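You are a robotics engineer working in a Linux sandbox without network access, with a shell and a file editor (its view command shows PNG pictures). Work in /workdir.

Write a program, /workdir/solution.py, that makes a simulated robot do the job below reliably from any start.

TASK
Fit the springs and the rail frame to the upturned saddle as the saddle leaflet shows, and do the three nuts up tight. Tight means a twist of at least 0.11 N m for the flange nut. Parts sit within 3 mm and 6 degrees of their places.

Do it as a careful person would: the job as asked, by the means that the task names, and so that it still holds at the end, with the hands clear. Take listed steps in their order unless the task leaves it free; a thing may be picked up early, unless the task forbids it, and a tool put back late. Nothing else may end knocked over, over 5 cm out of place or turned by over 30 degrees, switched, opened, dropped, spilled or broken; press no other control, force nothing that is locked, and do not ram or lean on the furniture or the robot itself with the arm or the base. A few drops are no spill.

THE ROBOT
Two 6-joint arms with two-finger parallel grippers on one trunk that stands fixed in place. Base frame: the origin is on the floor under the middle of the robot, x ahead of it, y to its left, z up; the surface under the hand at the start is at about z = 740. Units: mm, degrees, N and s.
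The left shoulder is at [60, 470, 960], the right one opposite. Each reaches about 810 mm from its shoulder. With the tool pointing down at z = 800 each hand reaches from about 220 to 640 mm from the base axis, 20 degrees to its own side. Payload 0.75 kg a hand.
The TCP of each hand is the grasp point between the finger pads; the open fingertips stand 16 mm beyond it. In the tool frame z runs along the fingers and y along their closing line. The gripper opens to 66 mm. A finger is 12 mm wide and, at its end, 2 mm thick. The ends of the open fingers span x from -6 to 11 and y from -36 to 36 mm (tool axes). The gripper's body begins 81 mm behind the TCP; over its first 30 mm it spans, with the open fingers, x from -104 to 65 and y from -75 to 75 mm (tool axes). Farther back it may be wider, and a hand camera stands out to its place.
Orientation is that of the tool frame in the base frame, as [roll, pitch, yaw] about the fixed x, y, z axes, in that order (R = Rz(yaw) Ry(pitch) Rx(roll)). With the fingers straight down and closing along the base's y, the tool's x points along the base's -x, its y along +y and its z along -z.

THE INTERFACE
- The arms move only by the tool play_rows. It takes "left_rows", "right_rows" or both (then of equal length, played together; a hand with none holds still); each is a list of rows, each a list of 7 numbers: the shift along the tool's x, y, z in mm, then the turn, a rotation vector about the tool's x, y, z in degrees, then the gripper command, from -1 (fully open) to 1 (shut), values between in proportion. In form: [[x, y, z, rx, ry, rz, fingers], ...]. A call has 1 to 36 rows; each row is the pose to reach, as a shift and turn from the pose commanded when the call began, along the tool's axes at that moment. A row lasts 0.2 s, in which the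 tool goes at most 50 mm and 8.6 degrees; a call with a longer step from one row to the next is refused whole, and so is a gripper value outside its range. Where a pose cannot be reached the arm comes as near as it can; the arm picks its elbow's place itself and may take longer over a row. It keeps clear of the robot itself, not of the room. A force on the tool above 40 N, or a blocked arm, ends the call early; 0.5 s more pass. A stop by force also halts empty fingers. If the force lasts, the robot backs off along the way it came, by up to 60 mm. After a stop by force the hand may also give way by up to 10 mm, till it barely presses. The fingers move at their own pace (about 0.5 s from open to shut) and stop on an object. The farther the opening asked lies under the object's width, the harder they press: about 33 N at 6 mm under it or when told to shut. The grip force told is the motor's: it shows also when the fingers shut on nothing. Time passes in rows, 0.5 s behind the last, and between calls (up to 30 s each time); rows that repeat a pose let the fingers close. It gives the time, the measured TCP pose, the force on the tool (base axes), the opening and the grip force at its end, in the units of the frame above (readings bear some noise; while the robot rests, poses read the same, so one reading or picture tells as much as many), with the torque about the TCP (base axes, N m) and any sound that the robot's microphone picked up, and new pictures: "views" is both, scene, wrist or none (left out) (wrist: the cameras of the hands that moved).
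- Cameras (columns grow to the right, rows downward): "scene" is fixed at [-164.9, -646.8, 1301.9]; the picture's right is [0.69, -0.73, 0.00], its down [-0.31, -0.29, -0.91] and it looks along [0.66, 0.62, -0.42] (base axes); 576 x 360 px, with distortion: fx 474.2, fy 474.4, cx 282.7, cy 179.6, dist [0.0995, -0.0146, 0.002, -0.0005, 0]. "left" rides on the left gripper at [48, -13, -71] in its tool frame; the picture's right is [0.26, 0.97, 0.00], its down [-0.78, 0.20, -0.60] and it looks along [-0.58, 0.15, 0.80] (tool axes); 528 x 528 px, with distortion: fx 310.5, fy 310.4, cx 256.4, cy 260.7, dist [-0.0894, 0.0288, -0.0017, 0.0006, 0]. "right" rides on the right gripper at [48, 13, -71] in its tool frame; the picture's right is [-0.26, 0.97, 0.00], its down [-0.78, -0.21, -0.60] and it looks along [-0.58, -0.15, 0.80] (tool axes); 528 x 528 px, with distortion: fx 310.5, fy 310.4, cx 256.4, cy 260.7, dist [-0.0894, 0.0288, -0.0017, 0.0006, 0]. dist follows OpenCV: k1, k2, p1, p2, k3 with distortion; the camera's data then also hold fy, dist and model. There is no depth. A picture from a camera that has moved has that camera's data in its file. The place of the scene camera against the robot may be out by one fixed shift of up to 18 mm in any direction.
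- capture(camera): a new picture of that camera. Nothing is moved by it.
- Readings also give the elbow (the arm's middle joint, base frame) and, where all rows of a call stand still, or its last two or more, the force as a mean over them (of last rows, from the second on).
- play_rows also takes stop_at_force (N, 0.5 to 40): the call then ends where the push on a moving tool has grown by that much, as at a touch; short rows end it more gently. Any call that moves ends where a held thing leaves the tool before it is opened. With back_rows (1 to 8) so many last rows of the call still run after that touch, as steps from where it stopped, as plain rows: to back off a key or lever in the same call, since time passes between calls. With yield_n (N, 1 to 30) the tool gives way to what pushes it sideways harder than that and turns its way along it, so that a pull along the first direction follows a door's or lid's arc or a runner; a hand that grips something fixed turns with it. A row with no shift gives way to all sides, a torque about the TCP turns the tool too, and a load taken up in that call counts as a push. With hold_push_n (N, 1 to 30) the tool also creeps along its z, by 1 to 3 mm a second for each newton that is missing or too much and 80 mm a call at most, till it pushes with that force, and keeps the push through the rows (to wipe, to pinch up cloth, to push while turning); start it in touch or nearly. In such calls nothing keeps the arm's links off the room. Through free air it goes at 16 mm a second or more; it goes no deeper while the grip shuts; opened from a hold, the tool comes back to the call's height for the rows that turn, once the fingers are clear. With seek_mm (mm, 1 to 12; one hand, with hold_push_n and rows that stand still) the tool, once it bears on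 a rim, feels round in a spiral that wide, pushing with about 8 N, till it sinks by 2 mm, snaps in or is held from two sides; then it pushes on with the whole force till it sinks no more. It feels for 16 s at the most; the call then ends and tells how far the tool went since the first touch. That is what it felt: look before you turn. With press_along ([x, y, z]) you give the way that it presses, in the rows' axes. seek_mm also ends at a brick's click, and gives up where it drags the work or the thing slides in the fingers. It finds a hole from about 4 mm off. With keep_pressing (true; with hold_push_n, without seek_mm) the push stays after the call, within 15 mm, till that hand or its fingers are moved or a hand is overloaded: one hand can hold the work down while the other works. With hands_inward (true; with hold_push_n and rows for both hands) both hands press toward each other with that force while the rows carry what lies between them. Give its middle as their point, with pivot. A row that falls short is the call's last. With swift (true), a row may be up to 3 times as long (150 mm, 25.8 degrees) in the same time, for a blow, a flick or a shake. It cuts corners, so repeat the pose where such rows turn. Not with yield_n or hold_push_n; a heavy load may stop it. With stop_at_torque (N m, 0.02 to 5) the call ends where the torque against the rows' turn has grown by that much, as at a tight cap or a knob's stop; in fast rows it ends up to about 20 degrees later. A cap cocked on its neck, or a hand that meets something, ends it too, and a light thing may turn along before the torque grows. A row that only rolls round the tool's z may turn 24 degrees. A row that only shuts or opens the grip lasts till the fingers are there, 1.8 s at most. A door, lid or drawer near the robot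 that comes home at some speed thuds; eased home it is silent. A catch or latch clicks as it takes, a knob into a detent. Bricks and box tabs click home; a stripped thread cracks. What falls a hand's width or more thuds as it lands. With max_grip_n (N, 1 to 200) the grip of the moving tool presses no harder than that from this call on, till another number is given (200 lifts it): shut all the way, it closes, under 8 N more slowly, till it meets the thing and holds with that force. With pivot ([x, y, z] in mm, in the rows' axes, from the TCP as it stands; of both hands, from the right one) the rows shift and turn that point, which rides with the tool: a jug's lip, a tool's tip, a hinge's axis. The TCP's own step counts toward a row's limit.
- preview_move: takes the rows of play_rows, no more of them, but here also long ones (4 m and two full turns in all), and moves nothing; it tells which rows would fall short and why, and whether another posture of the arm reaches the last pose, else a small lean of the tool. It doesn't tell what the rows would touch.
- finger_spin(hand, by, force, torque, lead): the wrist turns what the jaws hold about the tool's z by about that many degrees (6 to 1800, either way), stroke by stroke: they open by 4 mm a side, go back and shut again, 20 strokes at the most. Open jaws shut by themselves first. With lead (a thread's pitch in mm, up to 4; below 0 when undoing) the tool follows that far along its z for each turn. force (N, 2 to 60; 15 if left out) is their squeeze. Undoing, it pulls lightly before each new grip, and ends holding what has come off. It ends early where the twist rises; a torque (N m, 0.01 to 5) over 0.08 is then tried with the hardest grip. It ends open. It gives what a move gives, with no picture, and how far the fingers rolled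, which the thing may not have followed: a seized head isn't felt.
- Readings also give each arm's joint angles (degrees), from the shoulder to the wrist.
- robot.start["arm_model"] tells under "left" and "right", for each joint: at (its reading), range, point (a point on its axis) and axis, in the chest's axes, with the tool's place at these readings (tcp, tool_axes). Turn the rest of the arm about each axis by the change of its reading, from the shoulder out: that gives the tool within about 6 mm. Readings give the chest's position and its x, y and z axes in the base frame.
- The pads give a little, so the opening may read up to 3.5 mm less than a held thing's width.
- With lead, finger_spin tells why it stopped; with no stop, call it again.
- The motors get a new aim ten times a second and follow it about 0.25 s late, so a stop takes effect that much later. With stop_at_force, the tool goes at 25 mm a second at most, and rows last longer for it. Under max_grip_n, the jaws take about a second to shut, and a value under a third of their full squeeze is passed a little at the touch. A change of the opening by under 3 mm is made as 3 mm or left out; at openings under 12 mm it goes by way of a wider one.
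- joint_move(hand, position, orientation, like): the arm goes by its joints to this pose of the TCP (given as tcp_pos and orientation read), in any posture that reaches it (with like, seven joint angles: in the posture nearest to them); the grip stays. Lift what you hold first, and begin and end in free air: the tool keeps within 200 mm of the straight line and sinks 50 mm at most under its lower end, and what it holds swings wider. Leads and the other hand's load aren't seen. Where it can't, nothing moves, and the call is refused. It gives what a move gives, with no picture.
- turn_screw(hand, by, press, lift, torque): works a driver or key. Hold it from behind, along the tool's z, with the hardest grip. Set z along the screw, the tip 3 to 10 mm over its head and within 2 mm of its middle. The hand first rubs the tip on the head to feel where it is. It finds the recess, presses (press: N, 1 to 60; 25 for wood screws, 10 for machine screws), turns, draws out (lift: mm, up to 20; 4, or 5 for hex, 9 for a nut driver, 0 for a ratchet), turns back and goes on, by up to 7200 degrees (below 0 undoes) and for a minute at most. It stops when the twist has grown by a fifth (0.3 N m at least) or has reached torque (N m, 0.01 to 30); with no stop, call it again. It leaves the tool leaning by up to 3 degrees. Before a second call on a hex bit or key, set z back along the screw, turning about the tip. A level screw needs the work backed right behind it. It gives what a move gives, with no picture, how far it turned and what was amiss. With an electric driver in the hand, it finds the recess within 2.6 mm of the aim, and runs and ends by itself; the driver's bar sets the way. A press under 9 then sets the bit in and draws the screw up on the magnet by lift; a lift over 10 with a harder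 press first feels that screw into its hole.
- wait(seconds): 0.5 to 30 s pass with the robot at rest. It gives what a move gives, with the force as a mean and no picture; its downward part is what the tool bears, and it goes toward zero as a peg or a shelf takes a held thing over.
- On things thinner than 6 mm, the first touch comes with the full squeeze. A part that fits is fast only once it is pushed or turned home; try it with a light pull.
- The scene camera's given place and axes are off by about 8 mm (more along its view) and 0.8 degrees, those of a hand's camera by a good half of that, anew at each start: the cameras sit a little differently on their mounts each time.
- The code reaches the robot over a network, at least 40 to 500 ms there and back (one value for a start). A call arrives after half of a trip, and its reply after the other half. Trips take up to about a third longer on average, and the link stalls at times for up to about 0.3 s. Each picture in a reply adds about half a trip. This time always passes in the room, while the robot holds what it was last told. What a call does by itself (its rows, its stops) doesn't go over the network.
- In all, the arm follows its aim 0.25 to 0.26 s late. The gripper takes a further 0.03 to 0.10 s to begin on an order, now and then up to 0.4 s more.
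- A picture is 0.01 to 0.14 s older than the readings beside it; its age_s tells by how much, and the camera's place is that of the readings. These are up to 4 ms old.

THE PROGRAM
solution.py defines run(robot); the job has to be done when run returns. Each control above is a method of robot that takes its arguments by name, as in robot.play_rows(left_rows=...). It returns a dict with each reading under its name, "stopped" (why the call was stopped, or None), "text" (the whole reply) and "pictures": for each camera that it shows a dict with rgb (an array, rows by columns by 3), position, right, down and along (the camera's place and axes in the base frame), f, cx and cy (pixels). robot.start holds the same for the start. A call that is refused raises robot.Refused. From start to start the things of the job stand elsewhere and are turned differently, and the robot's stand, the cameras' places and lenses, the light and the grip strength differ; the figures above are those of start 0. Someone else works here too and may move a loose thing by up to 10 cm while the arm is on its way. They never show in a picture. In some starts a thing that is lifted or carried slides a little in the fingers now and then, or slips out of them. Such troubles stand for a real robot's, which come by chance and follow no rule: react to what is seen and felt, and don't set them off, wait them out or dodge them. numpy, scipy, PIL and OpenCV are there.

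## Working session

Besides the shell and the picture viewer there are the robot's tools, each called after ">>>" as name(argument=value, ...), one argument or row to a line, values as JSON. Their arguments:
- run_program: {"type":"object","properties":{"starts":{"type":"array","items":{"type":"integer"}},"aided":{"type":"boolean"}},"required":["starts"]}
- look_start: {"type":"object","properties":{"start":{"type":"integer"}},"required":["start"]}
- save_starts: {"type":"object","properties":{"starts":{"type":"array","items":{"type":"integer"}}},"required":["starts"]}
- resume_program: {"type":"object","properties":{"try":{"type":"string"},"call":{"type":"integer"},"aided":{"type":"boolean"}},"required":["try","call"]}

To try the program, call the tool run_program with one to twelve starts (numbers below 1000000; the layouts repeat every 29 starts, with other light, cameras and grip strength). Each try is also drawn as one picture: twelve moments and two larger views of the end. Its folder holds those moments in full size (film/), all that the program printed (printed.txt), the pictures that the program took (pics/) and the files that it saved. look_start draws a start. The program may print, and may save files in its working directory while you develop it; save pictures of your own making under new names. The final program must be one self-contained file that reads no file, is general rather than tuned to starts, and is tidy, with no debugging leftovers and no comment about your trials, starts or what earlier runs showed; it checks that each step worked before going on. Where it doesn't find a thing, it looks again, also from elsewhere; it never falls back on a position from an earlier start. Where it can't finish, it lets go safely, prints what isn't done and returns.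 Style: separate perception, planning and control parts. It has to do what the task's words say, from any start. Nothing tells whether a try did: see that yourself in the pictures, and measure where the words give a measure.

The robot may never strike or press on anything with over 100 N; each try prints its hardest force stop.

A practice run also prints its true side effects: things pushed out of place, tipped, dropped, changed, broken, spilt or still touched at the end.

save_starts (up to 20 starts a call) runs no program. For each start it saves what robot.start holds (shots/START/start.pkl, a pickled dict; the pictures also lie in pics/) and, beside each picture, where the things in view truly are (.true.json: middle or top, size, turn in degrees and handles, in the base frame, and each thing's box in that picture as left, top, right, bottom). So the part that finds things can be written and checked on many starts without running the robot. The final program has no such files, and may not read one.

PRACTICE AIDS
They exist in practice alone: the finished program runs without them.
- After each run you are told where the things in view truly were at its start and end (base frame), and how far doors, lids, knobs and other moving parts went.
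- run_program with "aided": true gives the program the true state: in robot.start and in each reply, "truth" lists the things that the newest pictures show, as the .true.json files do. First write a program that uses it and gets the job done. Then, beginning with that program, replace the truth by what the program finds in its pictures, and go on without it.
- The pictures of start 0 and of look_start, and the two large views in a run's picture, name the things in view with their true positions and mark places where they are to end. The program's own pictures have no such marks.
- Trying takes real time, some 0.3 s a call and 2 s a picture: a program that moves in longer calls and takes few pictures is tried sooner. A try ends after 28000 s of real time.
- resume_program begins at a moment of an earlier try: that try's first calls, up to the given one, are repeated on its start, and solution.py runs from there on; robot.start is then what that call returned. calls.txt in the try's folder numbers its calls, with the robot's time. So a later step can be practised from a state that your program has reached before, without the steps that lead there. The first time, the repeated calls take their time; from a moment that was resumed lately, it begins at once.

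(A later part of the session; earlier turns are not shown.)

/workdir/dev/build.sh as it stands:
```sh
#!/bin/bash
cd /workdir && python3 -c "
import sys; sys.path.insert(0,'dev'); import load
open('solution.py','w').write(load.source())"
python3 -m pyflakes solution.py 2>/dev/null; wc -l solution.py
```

View /workdir/tmp/a.png

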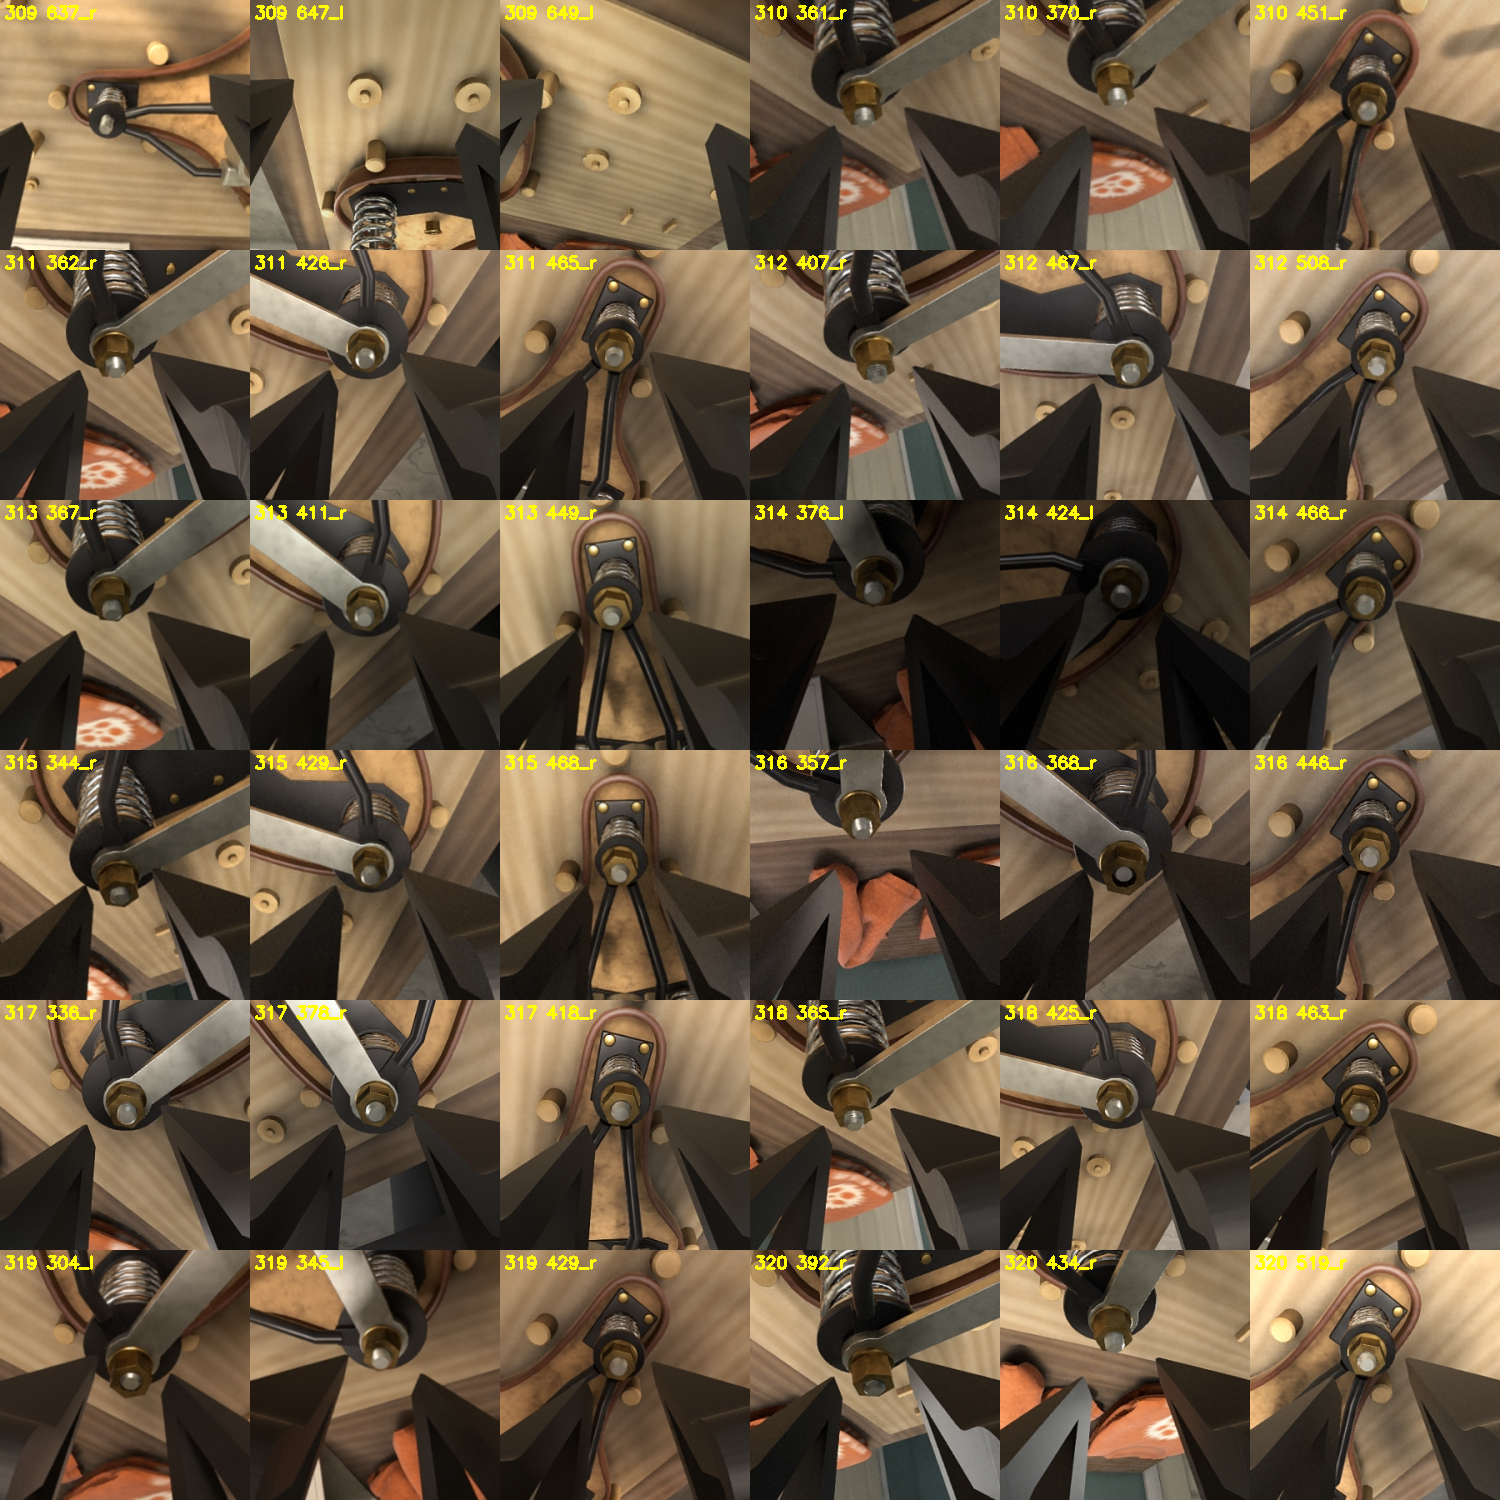

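```bash
cd /workdir && dev/build.sh && python3 dev/unused.py && cp solution.py old/solution_057.py && cp -r src old/src_057 && diff old/solution_054.py solution.py; cat src/70_planning.py
```

```text
2722 solution.py
unused arg strike eye 224
longest line 131
print( 2488 print(f"Setback: {setback}.")
print( 2667 print(f"The {step.name} is tight: the twist reads {tightening.twist:.2f} N m.")
print( 2715 print(f"Setback: {setback}.")
print( 2722 print("Not done: " + "; ".join(undone) + "." if undone else "The saddle is assembled and its three nuts are tight.")
1368,1369c1368,1369
<     floors = set() if kind is FRAME else {-BOARD_THICKNESS, 0.0, HOLLOW_FLOOR, PLATE_TOP}
<     for z in {z for _, _, z in SEATS.get(kind, ())} | floors:
---
>     seats, floors = SEATS.get(kind, ()), set() if kind is FRAME else {-BOARD_THICKNESS, 0.0, HOLLOW_FLOOR, PLATE_TOP}
>     for z in {top for _, _, top in seats} | floors:
1371c1371,1373
<         if support_height(kind, where[:3, 3]) == z and (z >= 0 or length(overhang(where)) > kind.radius - 3):
---
>         inside_seat = any(z < top and length(where[:2, 3] - (x, y)) < 15 for x, y, top in seats)
>         inside_board = z < 0 and length(overhang(where)) <= kind.radius - 3
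>         if support_height(kind, where[:3, 3]) == z and not (inside_seat or inside_board):
# ======================================================================================
# Planning: where the tool goes
# ======================================================================================

DOWN = np.diag([-1.0, 1.0, -1.0])
LEAST_ELBOW = 24.0


def tool_at(tip, yaw, pitch=0.0):
    """The tool with its fingertips at a point, pointing down and by `pitch` toward `yaw`."""
    rotation = spin(2, yaw) @ spin(1, -pitch) @ DOWN
    return pose(tip - rotation @ FINGERTIP, rotation)


def raised(poses, height):
    return pose((0, 0, height)) @ poses


def excess(values, scale):
    return (np.maximum(values, 0) / scale) ** 2


def strain(arm, tools):
    """How awkward a pose, or each of a stack of poses, is for an arm: 0 is easy, infinite out of reach."""
    joints = arm.joints_for(tools)
    room = np.minimum(joints - arm.linkage.low, arm.linkage.high - joints)
    _, _, elbow, forearm, wrist, roll = joints.T
    on_base = inverse(arm.errors.base) @ tools
    corners = on_base[..., :3, :3] @ arm.hand.corners.T + on_base[..., :3, 3:]
    off_stand = np.maximum(corners[..., 0, :] - STAND_FRONT, corners[..., 2, :] - STAND_TOP).min(-1)
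    reachable = (elbow > LEAST_ELBOW) & (wrist > 14) & (room.min(-1) > 4) & (np.abs(forearm) < 110) & (off_stand > 10)
    cost = excess(45 - elbow, 20) + excess(40 - wrist, 15) + excess(30 - room[..., 5], 25) + (roll / 150) ** 2
    return np.where(reachable, cost + excess(28 - off_stand, 10), np.inf)


def outward(arm, point):
    return bearing(np.subtract(point, arm.shoulder))


def viewpoint(arm, point, distance, turn_by=0.0, lean=-5.0):
    """A pose from which the hand's camera sees the point well clear of the fingers."""
    def option(pitch):
        rotation = tool_at(np.zeros(3), outward(arm, point) + turn_by, pitch)[:3, :3]
        tool = pose(point - rotation @ (arm.mount[:3, 3] * (1, 0, 1) + distance * unit((-0.36, 0, 0.93))), rotation)
        return strain(arm, tool) + ((pitch - lean) / 20) ** 2, tool

    cost, tool = min((option(pitch) for pitch in range(-10, 46, 5)), key=lambda entry: entry[0])
    return tool if np.isfinite(cost) else None


def straight_path(arm, start, end):
    """Joint angles along a straight line of the fingertips. The wrist turns the way its joints allow."""
    first, last = arm.joints_for(start), arm.joints_for(end)
    tips = carry(start, FINGERTIP), carry(end, FINGERTIP)
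    count = 2 + int(max(length(tips[1] - tips[0]) / 8, np.abs(last - first).max() / 2))
    twist = twist_between(start, end)
    path = []
    for share in np.linspace(0, 1, count):
        blend = first + share * (last - first)
        near = length(twist[3:]) < 20 and abs(last[5] - first[5]) < 90
        rotation = turn(share * twist[3:]) @ start[:3, :3] if near else arm.tool_for(blend)[:3, :3]
        joints = arm.joints_for(pose(tips[0] + share * (tips[1] - tips[0]) - rotation @ FINGERTIP, rotation))
        usable = np.abs(joints - blend)[3:].max() < 45 and joints[2] > 12 and abs(joints[5]) < 174
        if not usable:
            return [first + share * (last - first) for share in np.linspace(0, 1, count)]
        path.append(joints)
    return path


def paced(linkage, path, step, swing_step):
    """The path cut into rows of at most so many mm and degrees, with a soft start and end."""
    tools = [linkage.tool(joints) for joints in path]
    twists = np.array([twist_between(a, b) for a, b in zip(tools, tools[1:])])
    costs = np.maximum(np.linalg.norm(twists[:, :3], axis=1) / step, np.linalg.norm(twists[:, 3:], axis=1) / swing_step)
    marks = np.r_[0, np.cumsum(costs + 1e-9)]
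    speeds = next(speeds for speeds in (np.minimum(np.minimum(0.45 * np.arange(1, n + 1), 0.3 * np.arange(n, 0, -1)), 1)
                                        for n in itertools.count(1)) if speeds.sum() >= marks[-1])
    stops = np.cumsum(speeds) / speeds.sum() * marks[-1]
    return np.array([np.interp(stops, marks, column) for column in np.transpose(path)]).T


# ======================================================================================
# Planning: grips, room for the hand, and ways over the obstacles
# ======================================================================================

TIP_HALF_WIDTH = 5.5


def finger_points(corners, opening):
    return np.concatenate([(corners + shift) * mirror for mirror, shift in finger_frames(opening)])


def clearance(hand, tool, openings, balls, between=np.False_):
    """The least gap from the hand to the balls. The fingers ignore those under them or marked as `between`."""
    local = carry(inverse(tool), balls[:, :3])
    gaps = [hull.distance(local) - balls[:, 3] for hull in hand.hulls]
    lowest = carry(tool, finger_points(FINGER_CORNERS[0], openings[0]))[:, 2].min()
    outer = (balls[:, 2] + balls[:, 3] > lowest - 0.8) & ~between
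    for opening in openings:
        folded = np.c_[local[outer, 0], np.abs(local[outer, 1]) - opening / 2, local[outer, 2]]
        gaps += [hull.distance(folded) - balls[outer, 3] for hull in FINGER_HULLS]
    return float(np.concatenate(gaps + [[100.0]]).min())


def floor_gaps(tools, opening):
    """How high the fingers and the hand's body are over the board or the table, for each of a stack of poses."""
    def gaps(points):
        points = points @ tools[:, :3, :3].transpose(0, 2, 1) + tools[:, None, :3, 3]
        return (points[..., 2] - floor_height(points)).min(1)

    return gaps(finger_points(FINGER_CORNERS[0], opening)), gaps(np.r_[HANDS["left"].corners, HANDS["right"].corners])


def pinch(point, yaw, pitch):
    """The tool with the lowest corner of its fingertips level with a point between them."""
    return tool_at(point + TIP_HALF_WIDTH * abs(np.sin(np.radians(pitch))) * Z_AXIS, yaw, pitch)


class Grips:
    """The ways to take a kind of part, as tool poses in its frame.

    spots: where it may be pinched, each with a cost. Grips of one family hold the part alike; `flats` are
    the yaws at which the fingers can close on it; leaning fingers reach `past` the spot, or are set `ahead` of it.
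    """

    def __init__(self, kind, width, spots, yaws=range(0, 360, 15), pitches=range(0, 41, 5), flats=None, own=None,
                 past=0, ahead=0):
        self.width, self.opening = width, width + (18 if kind.evidence == "coil" else 12)
        tools, costs, families, usable = [], [], [], []
        for (index, (point, cost)), yaw, pitch in itertools.product(enumerate(spots), yaws, pitches):
            lean = abs(np.sin(np.radians(pitch)))
            tool = pinch(point + ahead * lean * spin(2, yaw)[:, 0], yaw, pitch) @ pose(past * lean * Z_AXIS)
            if own is None or min(clearance(hand, tool, (width, self.opening), own) for hand in HANDS.values()) > 1:
                tools.append(tool)
                costs.append(cost + min((pitch / 25) ** 2, 3.0) + (2.5 if past and pitch < -5 else 0.0))
                families.append((index, pitch, yaw % kind.period if kind.period > 60 else 0))
                usable.append(flats is None or yaw in flats)
        self.tools, self.costs, self.usable = np.array(tools), np.array(costs), np.array(usable)
        self.family = np.unique(families, axis=0, return_inverse=True)[1].ravel()

    def best_of_families(self, costs):
        best = np.full((self.family.max() + 1, len(costs)), np.inf)
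        np.minimum.at(best, self.family, costs.T)
        return best.T


class Berth:
    """A pose at which a part is taken or left, going straight up or down by `rise`.

    costs: of each grip for each arm; taking, leaving: the least of each family for each arm.
    """

    def __init__(self, arms, part, where, rise=40.0, grips=None):
        self.arms, self.part, self.where, self.grips = arms, part, where, grips or grips_for(part)
        self.tools, self.examined = where @ self.grips.tools, False
        fingers, body = floor_gaps(self.tools, self.grips.opening)
        low = np.where((body > 4) & (fingers > -1), excess(14 - body, 5), np.inf)
        askew = excess(np.abs(self.tools[:, 2, 1]) - 0.15, 0.12)        # one finger higher than the other
        self._set_costs(np.array([strain(arm, self.tools) + strain(arm, raised(self.tools, rise)) for arm in arms])
                        + low + askew + self.grips.costs / 2)

    def _set_costs(self, costs):
        self.costs, self.taking_costs = costs, np.where(self.grips.usable, costs, np.inf)
        self.leaving, self.taking = (self.grips.best_of_families(each) for each in (costs, self.taking_costs))

    def examine(self, scene):
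        """Counts the want of room for the hand, and failures of like grips, into the costs."""
        kind, openings, balls = self.part.kind, (self.grips.width, self.grips.opening), scene.obstacles(but=self.part)
        apart = np.linalg.norm(balls[:, :2] - self.where[:2, 3], axis=1)
        near = (apart < 230) & (balls[:, 2] + balls[:, 3] > self.where[2, 3] - 25)
        beneath = apart[near] < (kind.radius + 3 if kind.period <= 60 and self.where[2, 2] > 0.7 else 0)
        balls, crowding = balls[near], np.full(self.costs.shape, np.inf)
        for which, index in np.argwhere(self.costs < min(self.costs.min() + 8, 15)):
            hand, tool = self.arms[which].hand, self.tools[index]
            gap = min(clearance(hand, raised(tool, z), openings, balls, beneath) for z in (0, 14))
            failures = sum(arm is self.arms[which] and length(twist_between(tool, failed) / (40, 40, 40, 22, 22, 22)) < 1
                           for arm, failed in scene.shunned)
            crowding[which, index] = excess(12 - gap, 5) + excess(2 - gap, 1) + 2 * failures if gap > -1.5 else np.inf
        self._set_costs(self.costs + crowding)
        self.examined = True
        return self

    def grip(self, costs, family):
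        return self.grips.tools[np.argmin(np.where(self.grips.family == family, costs, np.inf))]


def on_axis(*levels):
    return [(z * Z_AXIS, cost) for z, cost in levels]


SPRING_PITCHES = [*range(-40, 66, 5), 80, 90]
GRIPS = {
    LOWER_CUP: Grips(LOWER_CUP, 42, on_axis((-3.5, 0), (0.4, 2))),
    UPPER_CUP: Grips(UPPER_CUP, 42, on_axis((2, 0))),
    LARGE_SPRING: Grips(LARGE_SPRING, 39, on_axis((34, 0), (44, 1)), pitches=SPRING_PITCHES, past=5),
    NOSE_SPRING: Grips(NOSE_SPRING, 23.5, on_axis((20, 0), (31, 1)), range(0, 360, 10), SPRING_PITCHES, past=5),
    BRACE: Grips(BRACE, 16, on_axis((-3.5, 0), (0.4, 2)), (0, 180), range(-20, 46, 5)),
    NUT: Grips(NUT, NUT_FLATS, on_axis((3.5, 0)), pitches=range(0, 31, 5), flats=range(30, 360, 60)),
    FRAME: Grips(FRAME, 28.8, [(TUBE * (1, 1, 0) + z * Z_AXIS, cost) for z, cost in ((6, 0), (14.5, 0.5))],
                 range(0, 360, 10), range(-15, 41, 5), own=np.c_[Body(FRAME.solids[:-1], np.eye(4)).surface()])}
SPIGOT_GRIPS = Grips(LOWER_CUP, 26.5, on_axis((3.6, 0)), ahead=4.5)
TIPPING_GRIPS = {
    LOWER_CUP: Grips(LOWER_CUP, 42, on_axis((-3.5, 0), (0.4, 2)), pitches=(-40, -35)),
    UPPER_CUP: Grips(UPPER_CUP, 42, on_axis((2, 0)), pitches=(-40, -35)),
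    NUT: Grips(NUT, 18, on_axis((-3.3, 0)), range(0, 360, 10), (55, 60, 65, 70, 85, 100, 115, 140, 145, 150), past=6.5)}


def grips_for(part):
    """Off its seat, a lower cup lies too flat to be pinched by its flange."""
    return SPIGOT_GRIPS if part.kind is LOWER_CUP and not part.seated else GRIPS[part.kind]


class Move:
    """The best way for one arm to carry a part from one berth to another."""

    def __init__(self, source, target):
        totals = source.taking + target.leaving
        which, self.family = np.unravel_index(np.argmin(totals), totals.shape)
        self.arm, self.source, self.target = source.arms[which], source, target
        self.grip = source.grip(source.taking_costs[which], self.family)
        self.goal = self.goal_at(target)

    def goal_at(self, berth):
        """The part's pose at a berth; a round part may be turned to suit the arm."""
        return berth.where @ berth.grip(berth.costs[berth.arms.index(self.arm)], self.family) @ inverse(self.grip)


def free_poses(scene, part, attitudes, margin, count):
    """Some poses, with these attitudes, at which the part has nothing but the board beneath it and around it."""
    skyline, outline = Skyline(scene.obstacles(but=part), margin), part.at(np.eye(4)).surface()[0][::3]

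    def free(where):
        points = carry(where, outline)
        return (np.all(np.abs(points[:, :2]) < BOARD_HALF + 4 - margin) and not floor_height(points).any()
                and skyline.shortfall(points * (1, 1, 0)) <= margin)

    poses = [shifted(attitude, (x, y, 0)) for attitude in attitudes for x in range(-132, 133, 12) for y in range(-340, 341, 17)]
    shuffled = (poses[index] for index in np.random.default_rng(0).permutation(len(poses)))
    return itertools.islice(filter(free, shuffled), count)


def rests(scene, source):
    """Berths on free parts of the board where the part from a berth can be set down."""
    part, kind = source.part, source.part.kind
    yaws = range(0, kind.period, 20) if kind.period > 60 else [0]
    groups = [[flat_pose(0, 0, 0, yaw) @ (FRAME_LYING if kind is FRAME else np.eye(4)) for yaw in yaws]]
    if part.lying:
        groups.append([tilted(kind, (0, 0, kind.radius), 90, yaw) for yaw in range(0, 360, 30)])
    return [Berth(source.arms, part, where, grips=source.grips)
            for attitudes in groups for where in free_poses(scene, part, attitudes, 8.0, 120)]


def cheapest_route(scene, layers):
    """The cost and the berths of the cheapest route through one berth of each layer."""
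    for _ in range(25):
        costs, routes = np.zeros(len(layers[-1])), [[berth] for berth in layers[-1]]
        for here, there in reversed(list(zip(layers, layers[1:]))):
            onward = np.array([berth.leaving.ravel() for berth in there]) + costs[:, None]
            totals = np.array([berth.taking.ravel() for berth in here]) + onward.min(0)
            nexts = onward.argmin(0)[totals.argmin(1)]
            costs, routes = totals.min(1), [[berth] + routes[index] for berth, index in zip(here, nexts)]
        route = routes[costs.argmin()]
        if np.isinf(costs.min()) or all(berth.examined for berth in route):
            return costs.min(), route
        for berth in {berth for berth in route if not berth.examined}:
            berth.examine(scene)
    return cheapest_route(scene, [[berth for berth in layer if berth.examined] for layer in layers])


def plan_move(scene, arms, parts, where, rise):
    """The first move that brings one of the parts toward a pose, and whether it gets there; None if none does."""
    detour, best_cost, best = 4.0, np.inf, None
    ends = [([Berth(arms, part, start).examine(scene) for start in part.like_poses()],
             [Berth(arms, part, where, rise).examine(scene)]) for part in parts]
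    for stops in range(3):
        for sources, targets in ends:
            if best_cost > detour * stops + 1.5:
                between = [rests(scene, sources[0])] * stops if stops else []
                cost, route = cheapest_route(scene, [sources, *between, targets]) if all(between) else (np.inf, None)
                if cost + detour * stops < best_cost:
                    best_cost, best = cost + detour * stops, (Move(*route[:2]), stops == 0)
    return best


def plan_tipping(scene, arms, parts):
    """The first move toward turning one of the parts over; None if there is none.

    A hand that leans back pinches its flange, swings forward as far as the board allows and lets it go aslant.
    """
    best_cost, best = np.inf, None
    for part in parts:
        tilt, height = (max(angle_between(part.pose[:3, 2], Z_AXIS) - 88, 10), 16) if part.kind is NUT else (112, 40)
        attitudes = [tilted(part.kind, (0, 0, height), tilt, yaw) for yaw in range(0, 360, 20)]
        source, *targets = [Berth(arms, part, where, grips=TIPPING_GRIPS[part.kind])
                            for where in [part.pose, *free_poses(scene, part, attitudes, 20.0, 300)]]
        source.examine(scene)
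        for layers in ([[source], targets], [[source], rests(scene, source), targets]):
            cost, route = cheapest_route(scene, layers) if all(layers) else (np.inf, None)
            cost += 3 * part.seated + 6 * len(layers)
            if cost < best_cost:
                best_cost, best = cost, Move(*route[:2])
    return best


class Strokes:
    """The best way to turn a nut: an arm whose hand leans by `pitch` and swings clockwise from `first` to `last`."""

    DEPTH, SPARE, OPENING = 4.0, 12, 27.0       # the fingertips over the nut's foot; spare yaw at both ends

    def __init__(self, scene, arms, nut):
        self.cost, balls = np.inf, scene.obstacles(but=nut)
        foot = nut.pose[:3, 3] - (NUT_SEATS - NUT_SLIDES) * Z_AXIS
        beneath = np.linalg.norm(balls[:, :2] - foot[:2], axis=1) < 15
        for arm, pitch in itertools.product(arms, range(0, 40, 3)):
            yaws = outward(arm, foot) + np.arange(168, -169, -6)
            tools = np.array([pinch(foot + self.DEPTH * Z_AXIS, yaw, pitch) for yaw in yaws])
            costs = np.maximum(strain(arm, tools), strain(arm, raised(tools, 20)))
            for index in np.flatnonzero(np.isfinite(costs)):
                costs[index] += excess(6 - clearance(arm.hand, tools[index], (self.OPENING,), balls, beneath), 2)
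            for sweep in (60, 120, 180, 240, 300):
                windows = np.lib.stride_tricks.sliding_window_view(costs, (sweep + 2 * self.SPARE) // 6 + 1).max(1)
                cost = windows.min() + 240 / sweep + (pitch / 20) ** 2 + pitch * sweep / 1500
                if cost < self.cost:
                    self.cost, self.arm, self.pitch = cost, arm, pitch
                    self.first = yaws[windows.argmin()] - self.SPARE
                    self.last = self.first - sweep


class Skyline:
    """The height of whatever stands within a margin of each place."""

    CELL, LOW, SHAPE = 4.0, np.array([-420.0, -720.0]), (220, 360)

    def __init__(self, balls, margin, least=0.0):
        heights = np.full(self.SHAPE, least, np.float32)
        np.maximum.at(heights, self._cells(balls), balls[:, 2] + balls[:, 3])
        size = 2 * int((margin + 6) / self.CELL) + 1
        self.heights = cv2.dilate(heights, cv2.getStructuringElement(cv2.MORPH_ELLIPSE, (size, size))) + margin

    def _cells(self, points):
        return tuple(np.clip(np.rint((points[:, :2] - self.LOW) / self.CELL).astype(int), 0, np.array(self.SHAPE) - 1).T)

    def shortfall(self, points):
        return float((self.heights[self._cells(points)] - points[:, 2]).max())


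def hand_points(hand, opening):
    """Points all over the lower side of the hand."""
    def edges(corners):
        return np.concatenate([along(a, b, 14) for a, b in itertools.combinations(corners, 2)] + [corners])

    return np.concatenate([finger_points(edges(corners), opening) for corners in FINGER_CORNERS]
                          + [edges(corners) for corners in hand.pieces])


def way_over(arm, end, balls, margin):
    """Joint angles from where the arm is to a pose, arching over the obstacles with what it holds."""
    points = hand_points(arm.hand, arm.opening)
    if arm.held:
        points = np.r_[points, arm.held.at(arm.hold).surface()[0]]
    tools = np.array([arm.tool_for(joints) for joints in straight_path(arm, arm.tool, end)])
    skyline = Skyline(balls, margin, LARGE_SPRING.height - 5)
    heights = np.array([tool[2, 3] + max(skyline.shortfall(carry(tool, points)), 0) for tool in tools])
    heights = np.minimum(np.maximum.accumulate(heights), np.maximum.accumulate(heights[::-1])[::-1])
    run = np.r_[0, np.cumsum(np.linalg.norm(np.diff(tools[:, :2, 3], axis=0), axis=1))]
    heights = np.maximum(heights, (heights - 1.5 * np.abs(run[:, None] - run)).max(1))
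    tools = [within_reach(arm, raised(tool, height - tool[2, 3])) for tool, height in zip(tools, heights)]
    return [arm.joints, *(arm.joints_for(tool) for tool in tools), arm.joints_for(end)]


def within_reach(arm, tool):
    """The pose, leaned outward about the fingertips as far as the arm needs to reach it."""
    tip = carry(tool, FINGERTIP)
    axis = np.cross(unit((tip - arm.shoulder) * (1, 1, 0)), Z_AXIS)
    leaned = (turned_about(tool, tip, angle * axis) for angle in range(0, 40))
    return next((option for option in leaned if arm.joints_for(option)[2] > LEAST_ELBOW - 4), tool)
```

```bash
cd /workdir && cat dev/nutsheet.py; ls runs/055_start315; cat runs/055_start315/printed.txt
```

```text
# nutsheet.py RUN : the picture after each nut's tightening (long gap in the numbers), cropped
import sys, glob, cv2, numpy as np
rows=[]
for d in sorted(glob.glob(f'/workdir/runs/{sys.argv[1]}_start*')):
    ps=sorted(glob.glob(d+'/pics/*.png')); ns=[int(p.split('/')[-1][:3]) for p in ps]
    last={}
    jm=[int(l.split()[0]) for l in open(d+'/calls.txt') if 'joint_move' in l]
    gaps=sorted([(ns[i]-ns[i-1],i) for i in range(1,len(ns)) if ns[i]>ns[-1]-135],reverse=True)
    pick=sorted([i for g,i in gaps if i!=len(ns)-1][:2]+[len(ns)-1])
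    for i in pick:
        im=cv2.imread(ps[i])[60:360,110:410].copy(); im=cv2.resize(im,(250,250),interpolation=cv2.INTER_AREA)
        cv2.putText(im,d[-3:]+' '+ps[i].split('/')[-1][:5],(4,18),0,0.55,(0,255,255),2); rows.append(im)
while len(rows)%6: rows.append(np.zeros_like(rows[0]))
cv2.imwrite('/workdir/tmp/a.png',np.vstack([np.hstack(rows[i:i+6]) for i in range(0,len(rows),6)]))
calls.txt
film
film.png
pics
printed.txt
solution.py
Setback: the nose spring is not where it was.
The flange nut on the far stud is tight: the twist reads 0.26 N m.
The flange nut on the near stud is tight: the twist reads 0.30 N m.
The flange nut on the nose stud is tight: the twist reads 0.29 N m.
The saddle is assembled and its three nuts are tight.
```

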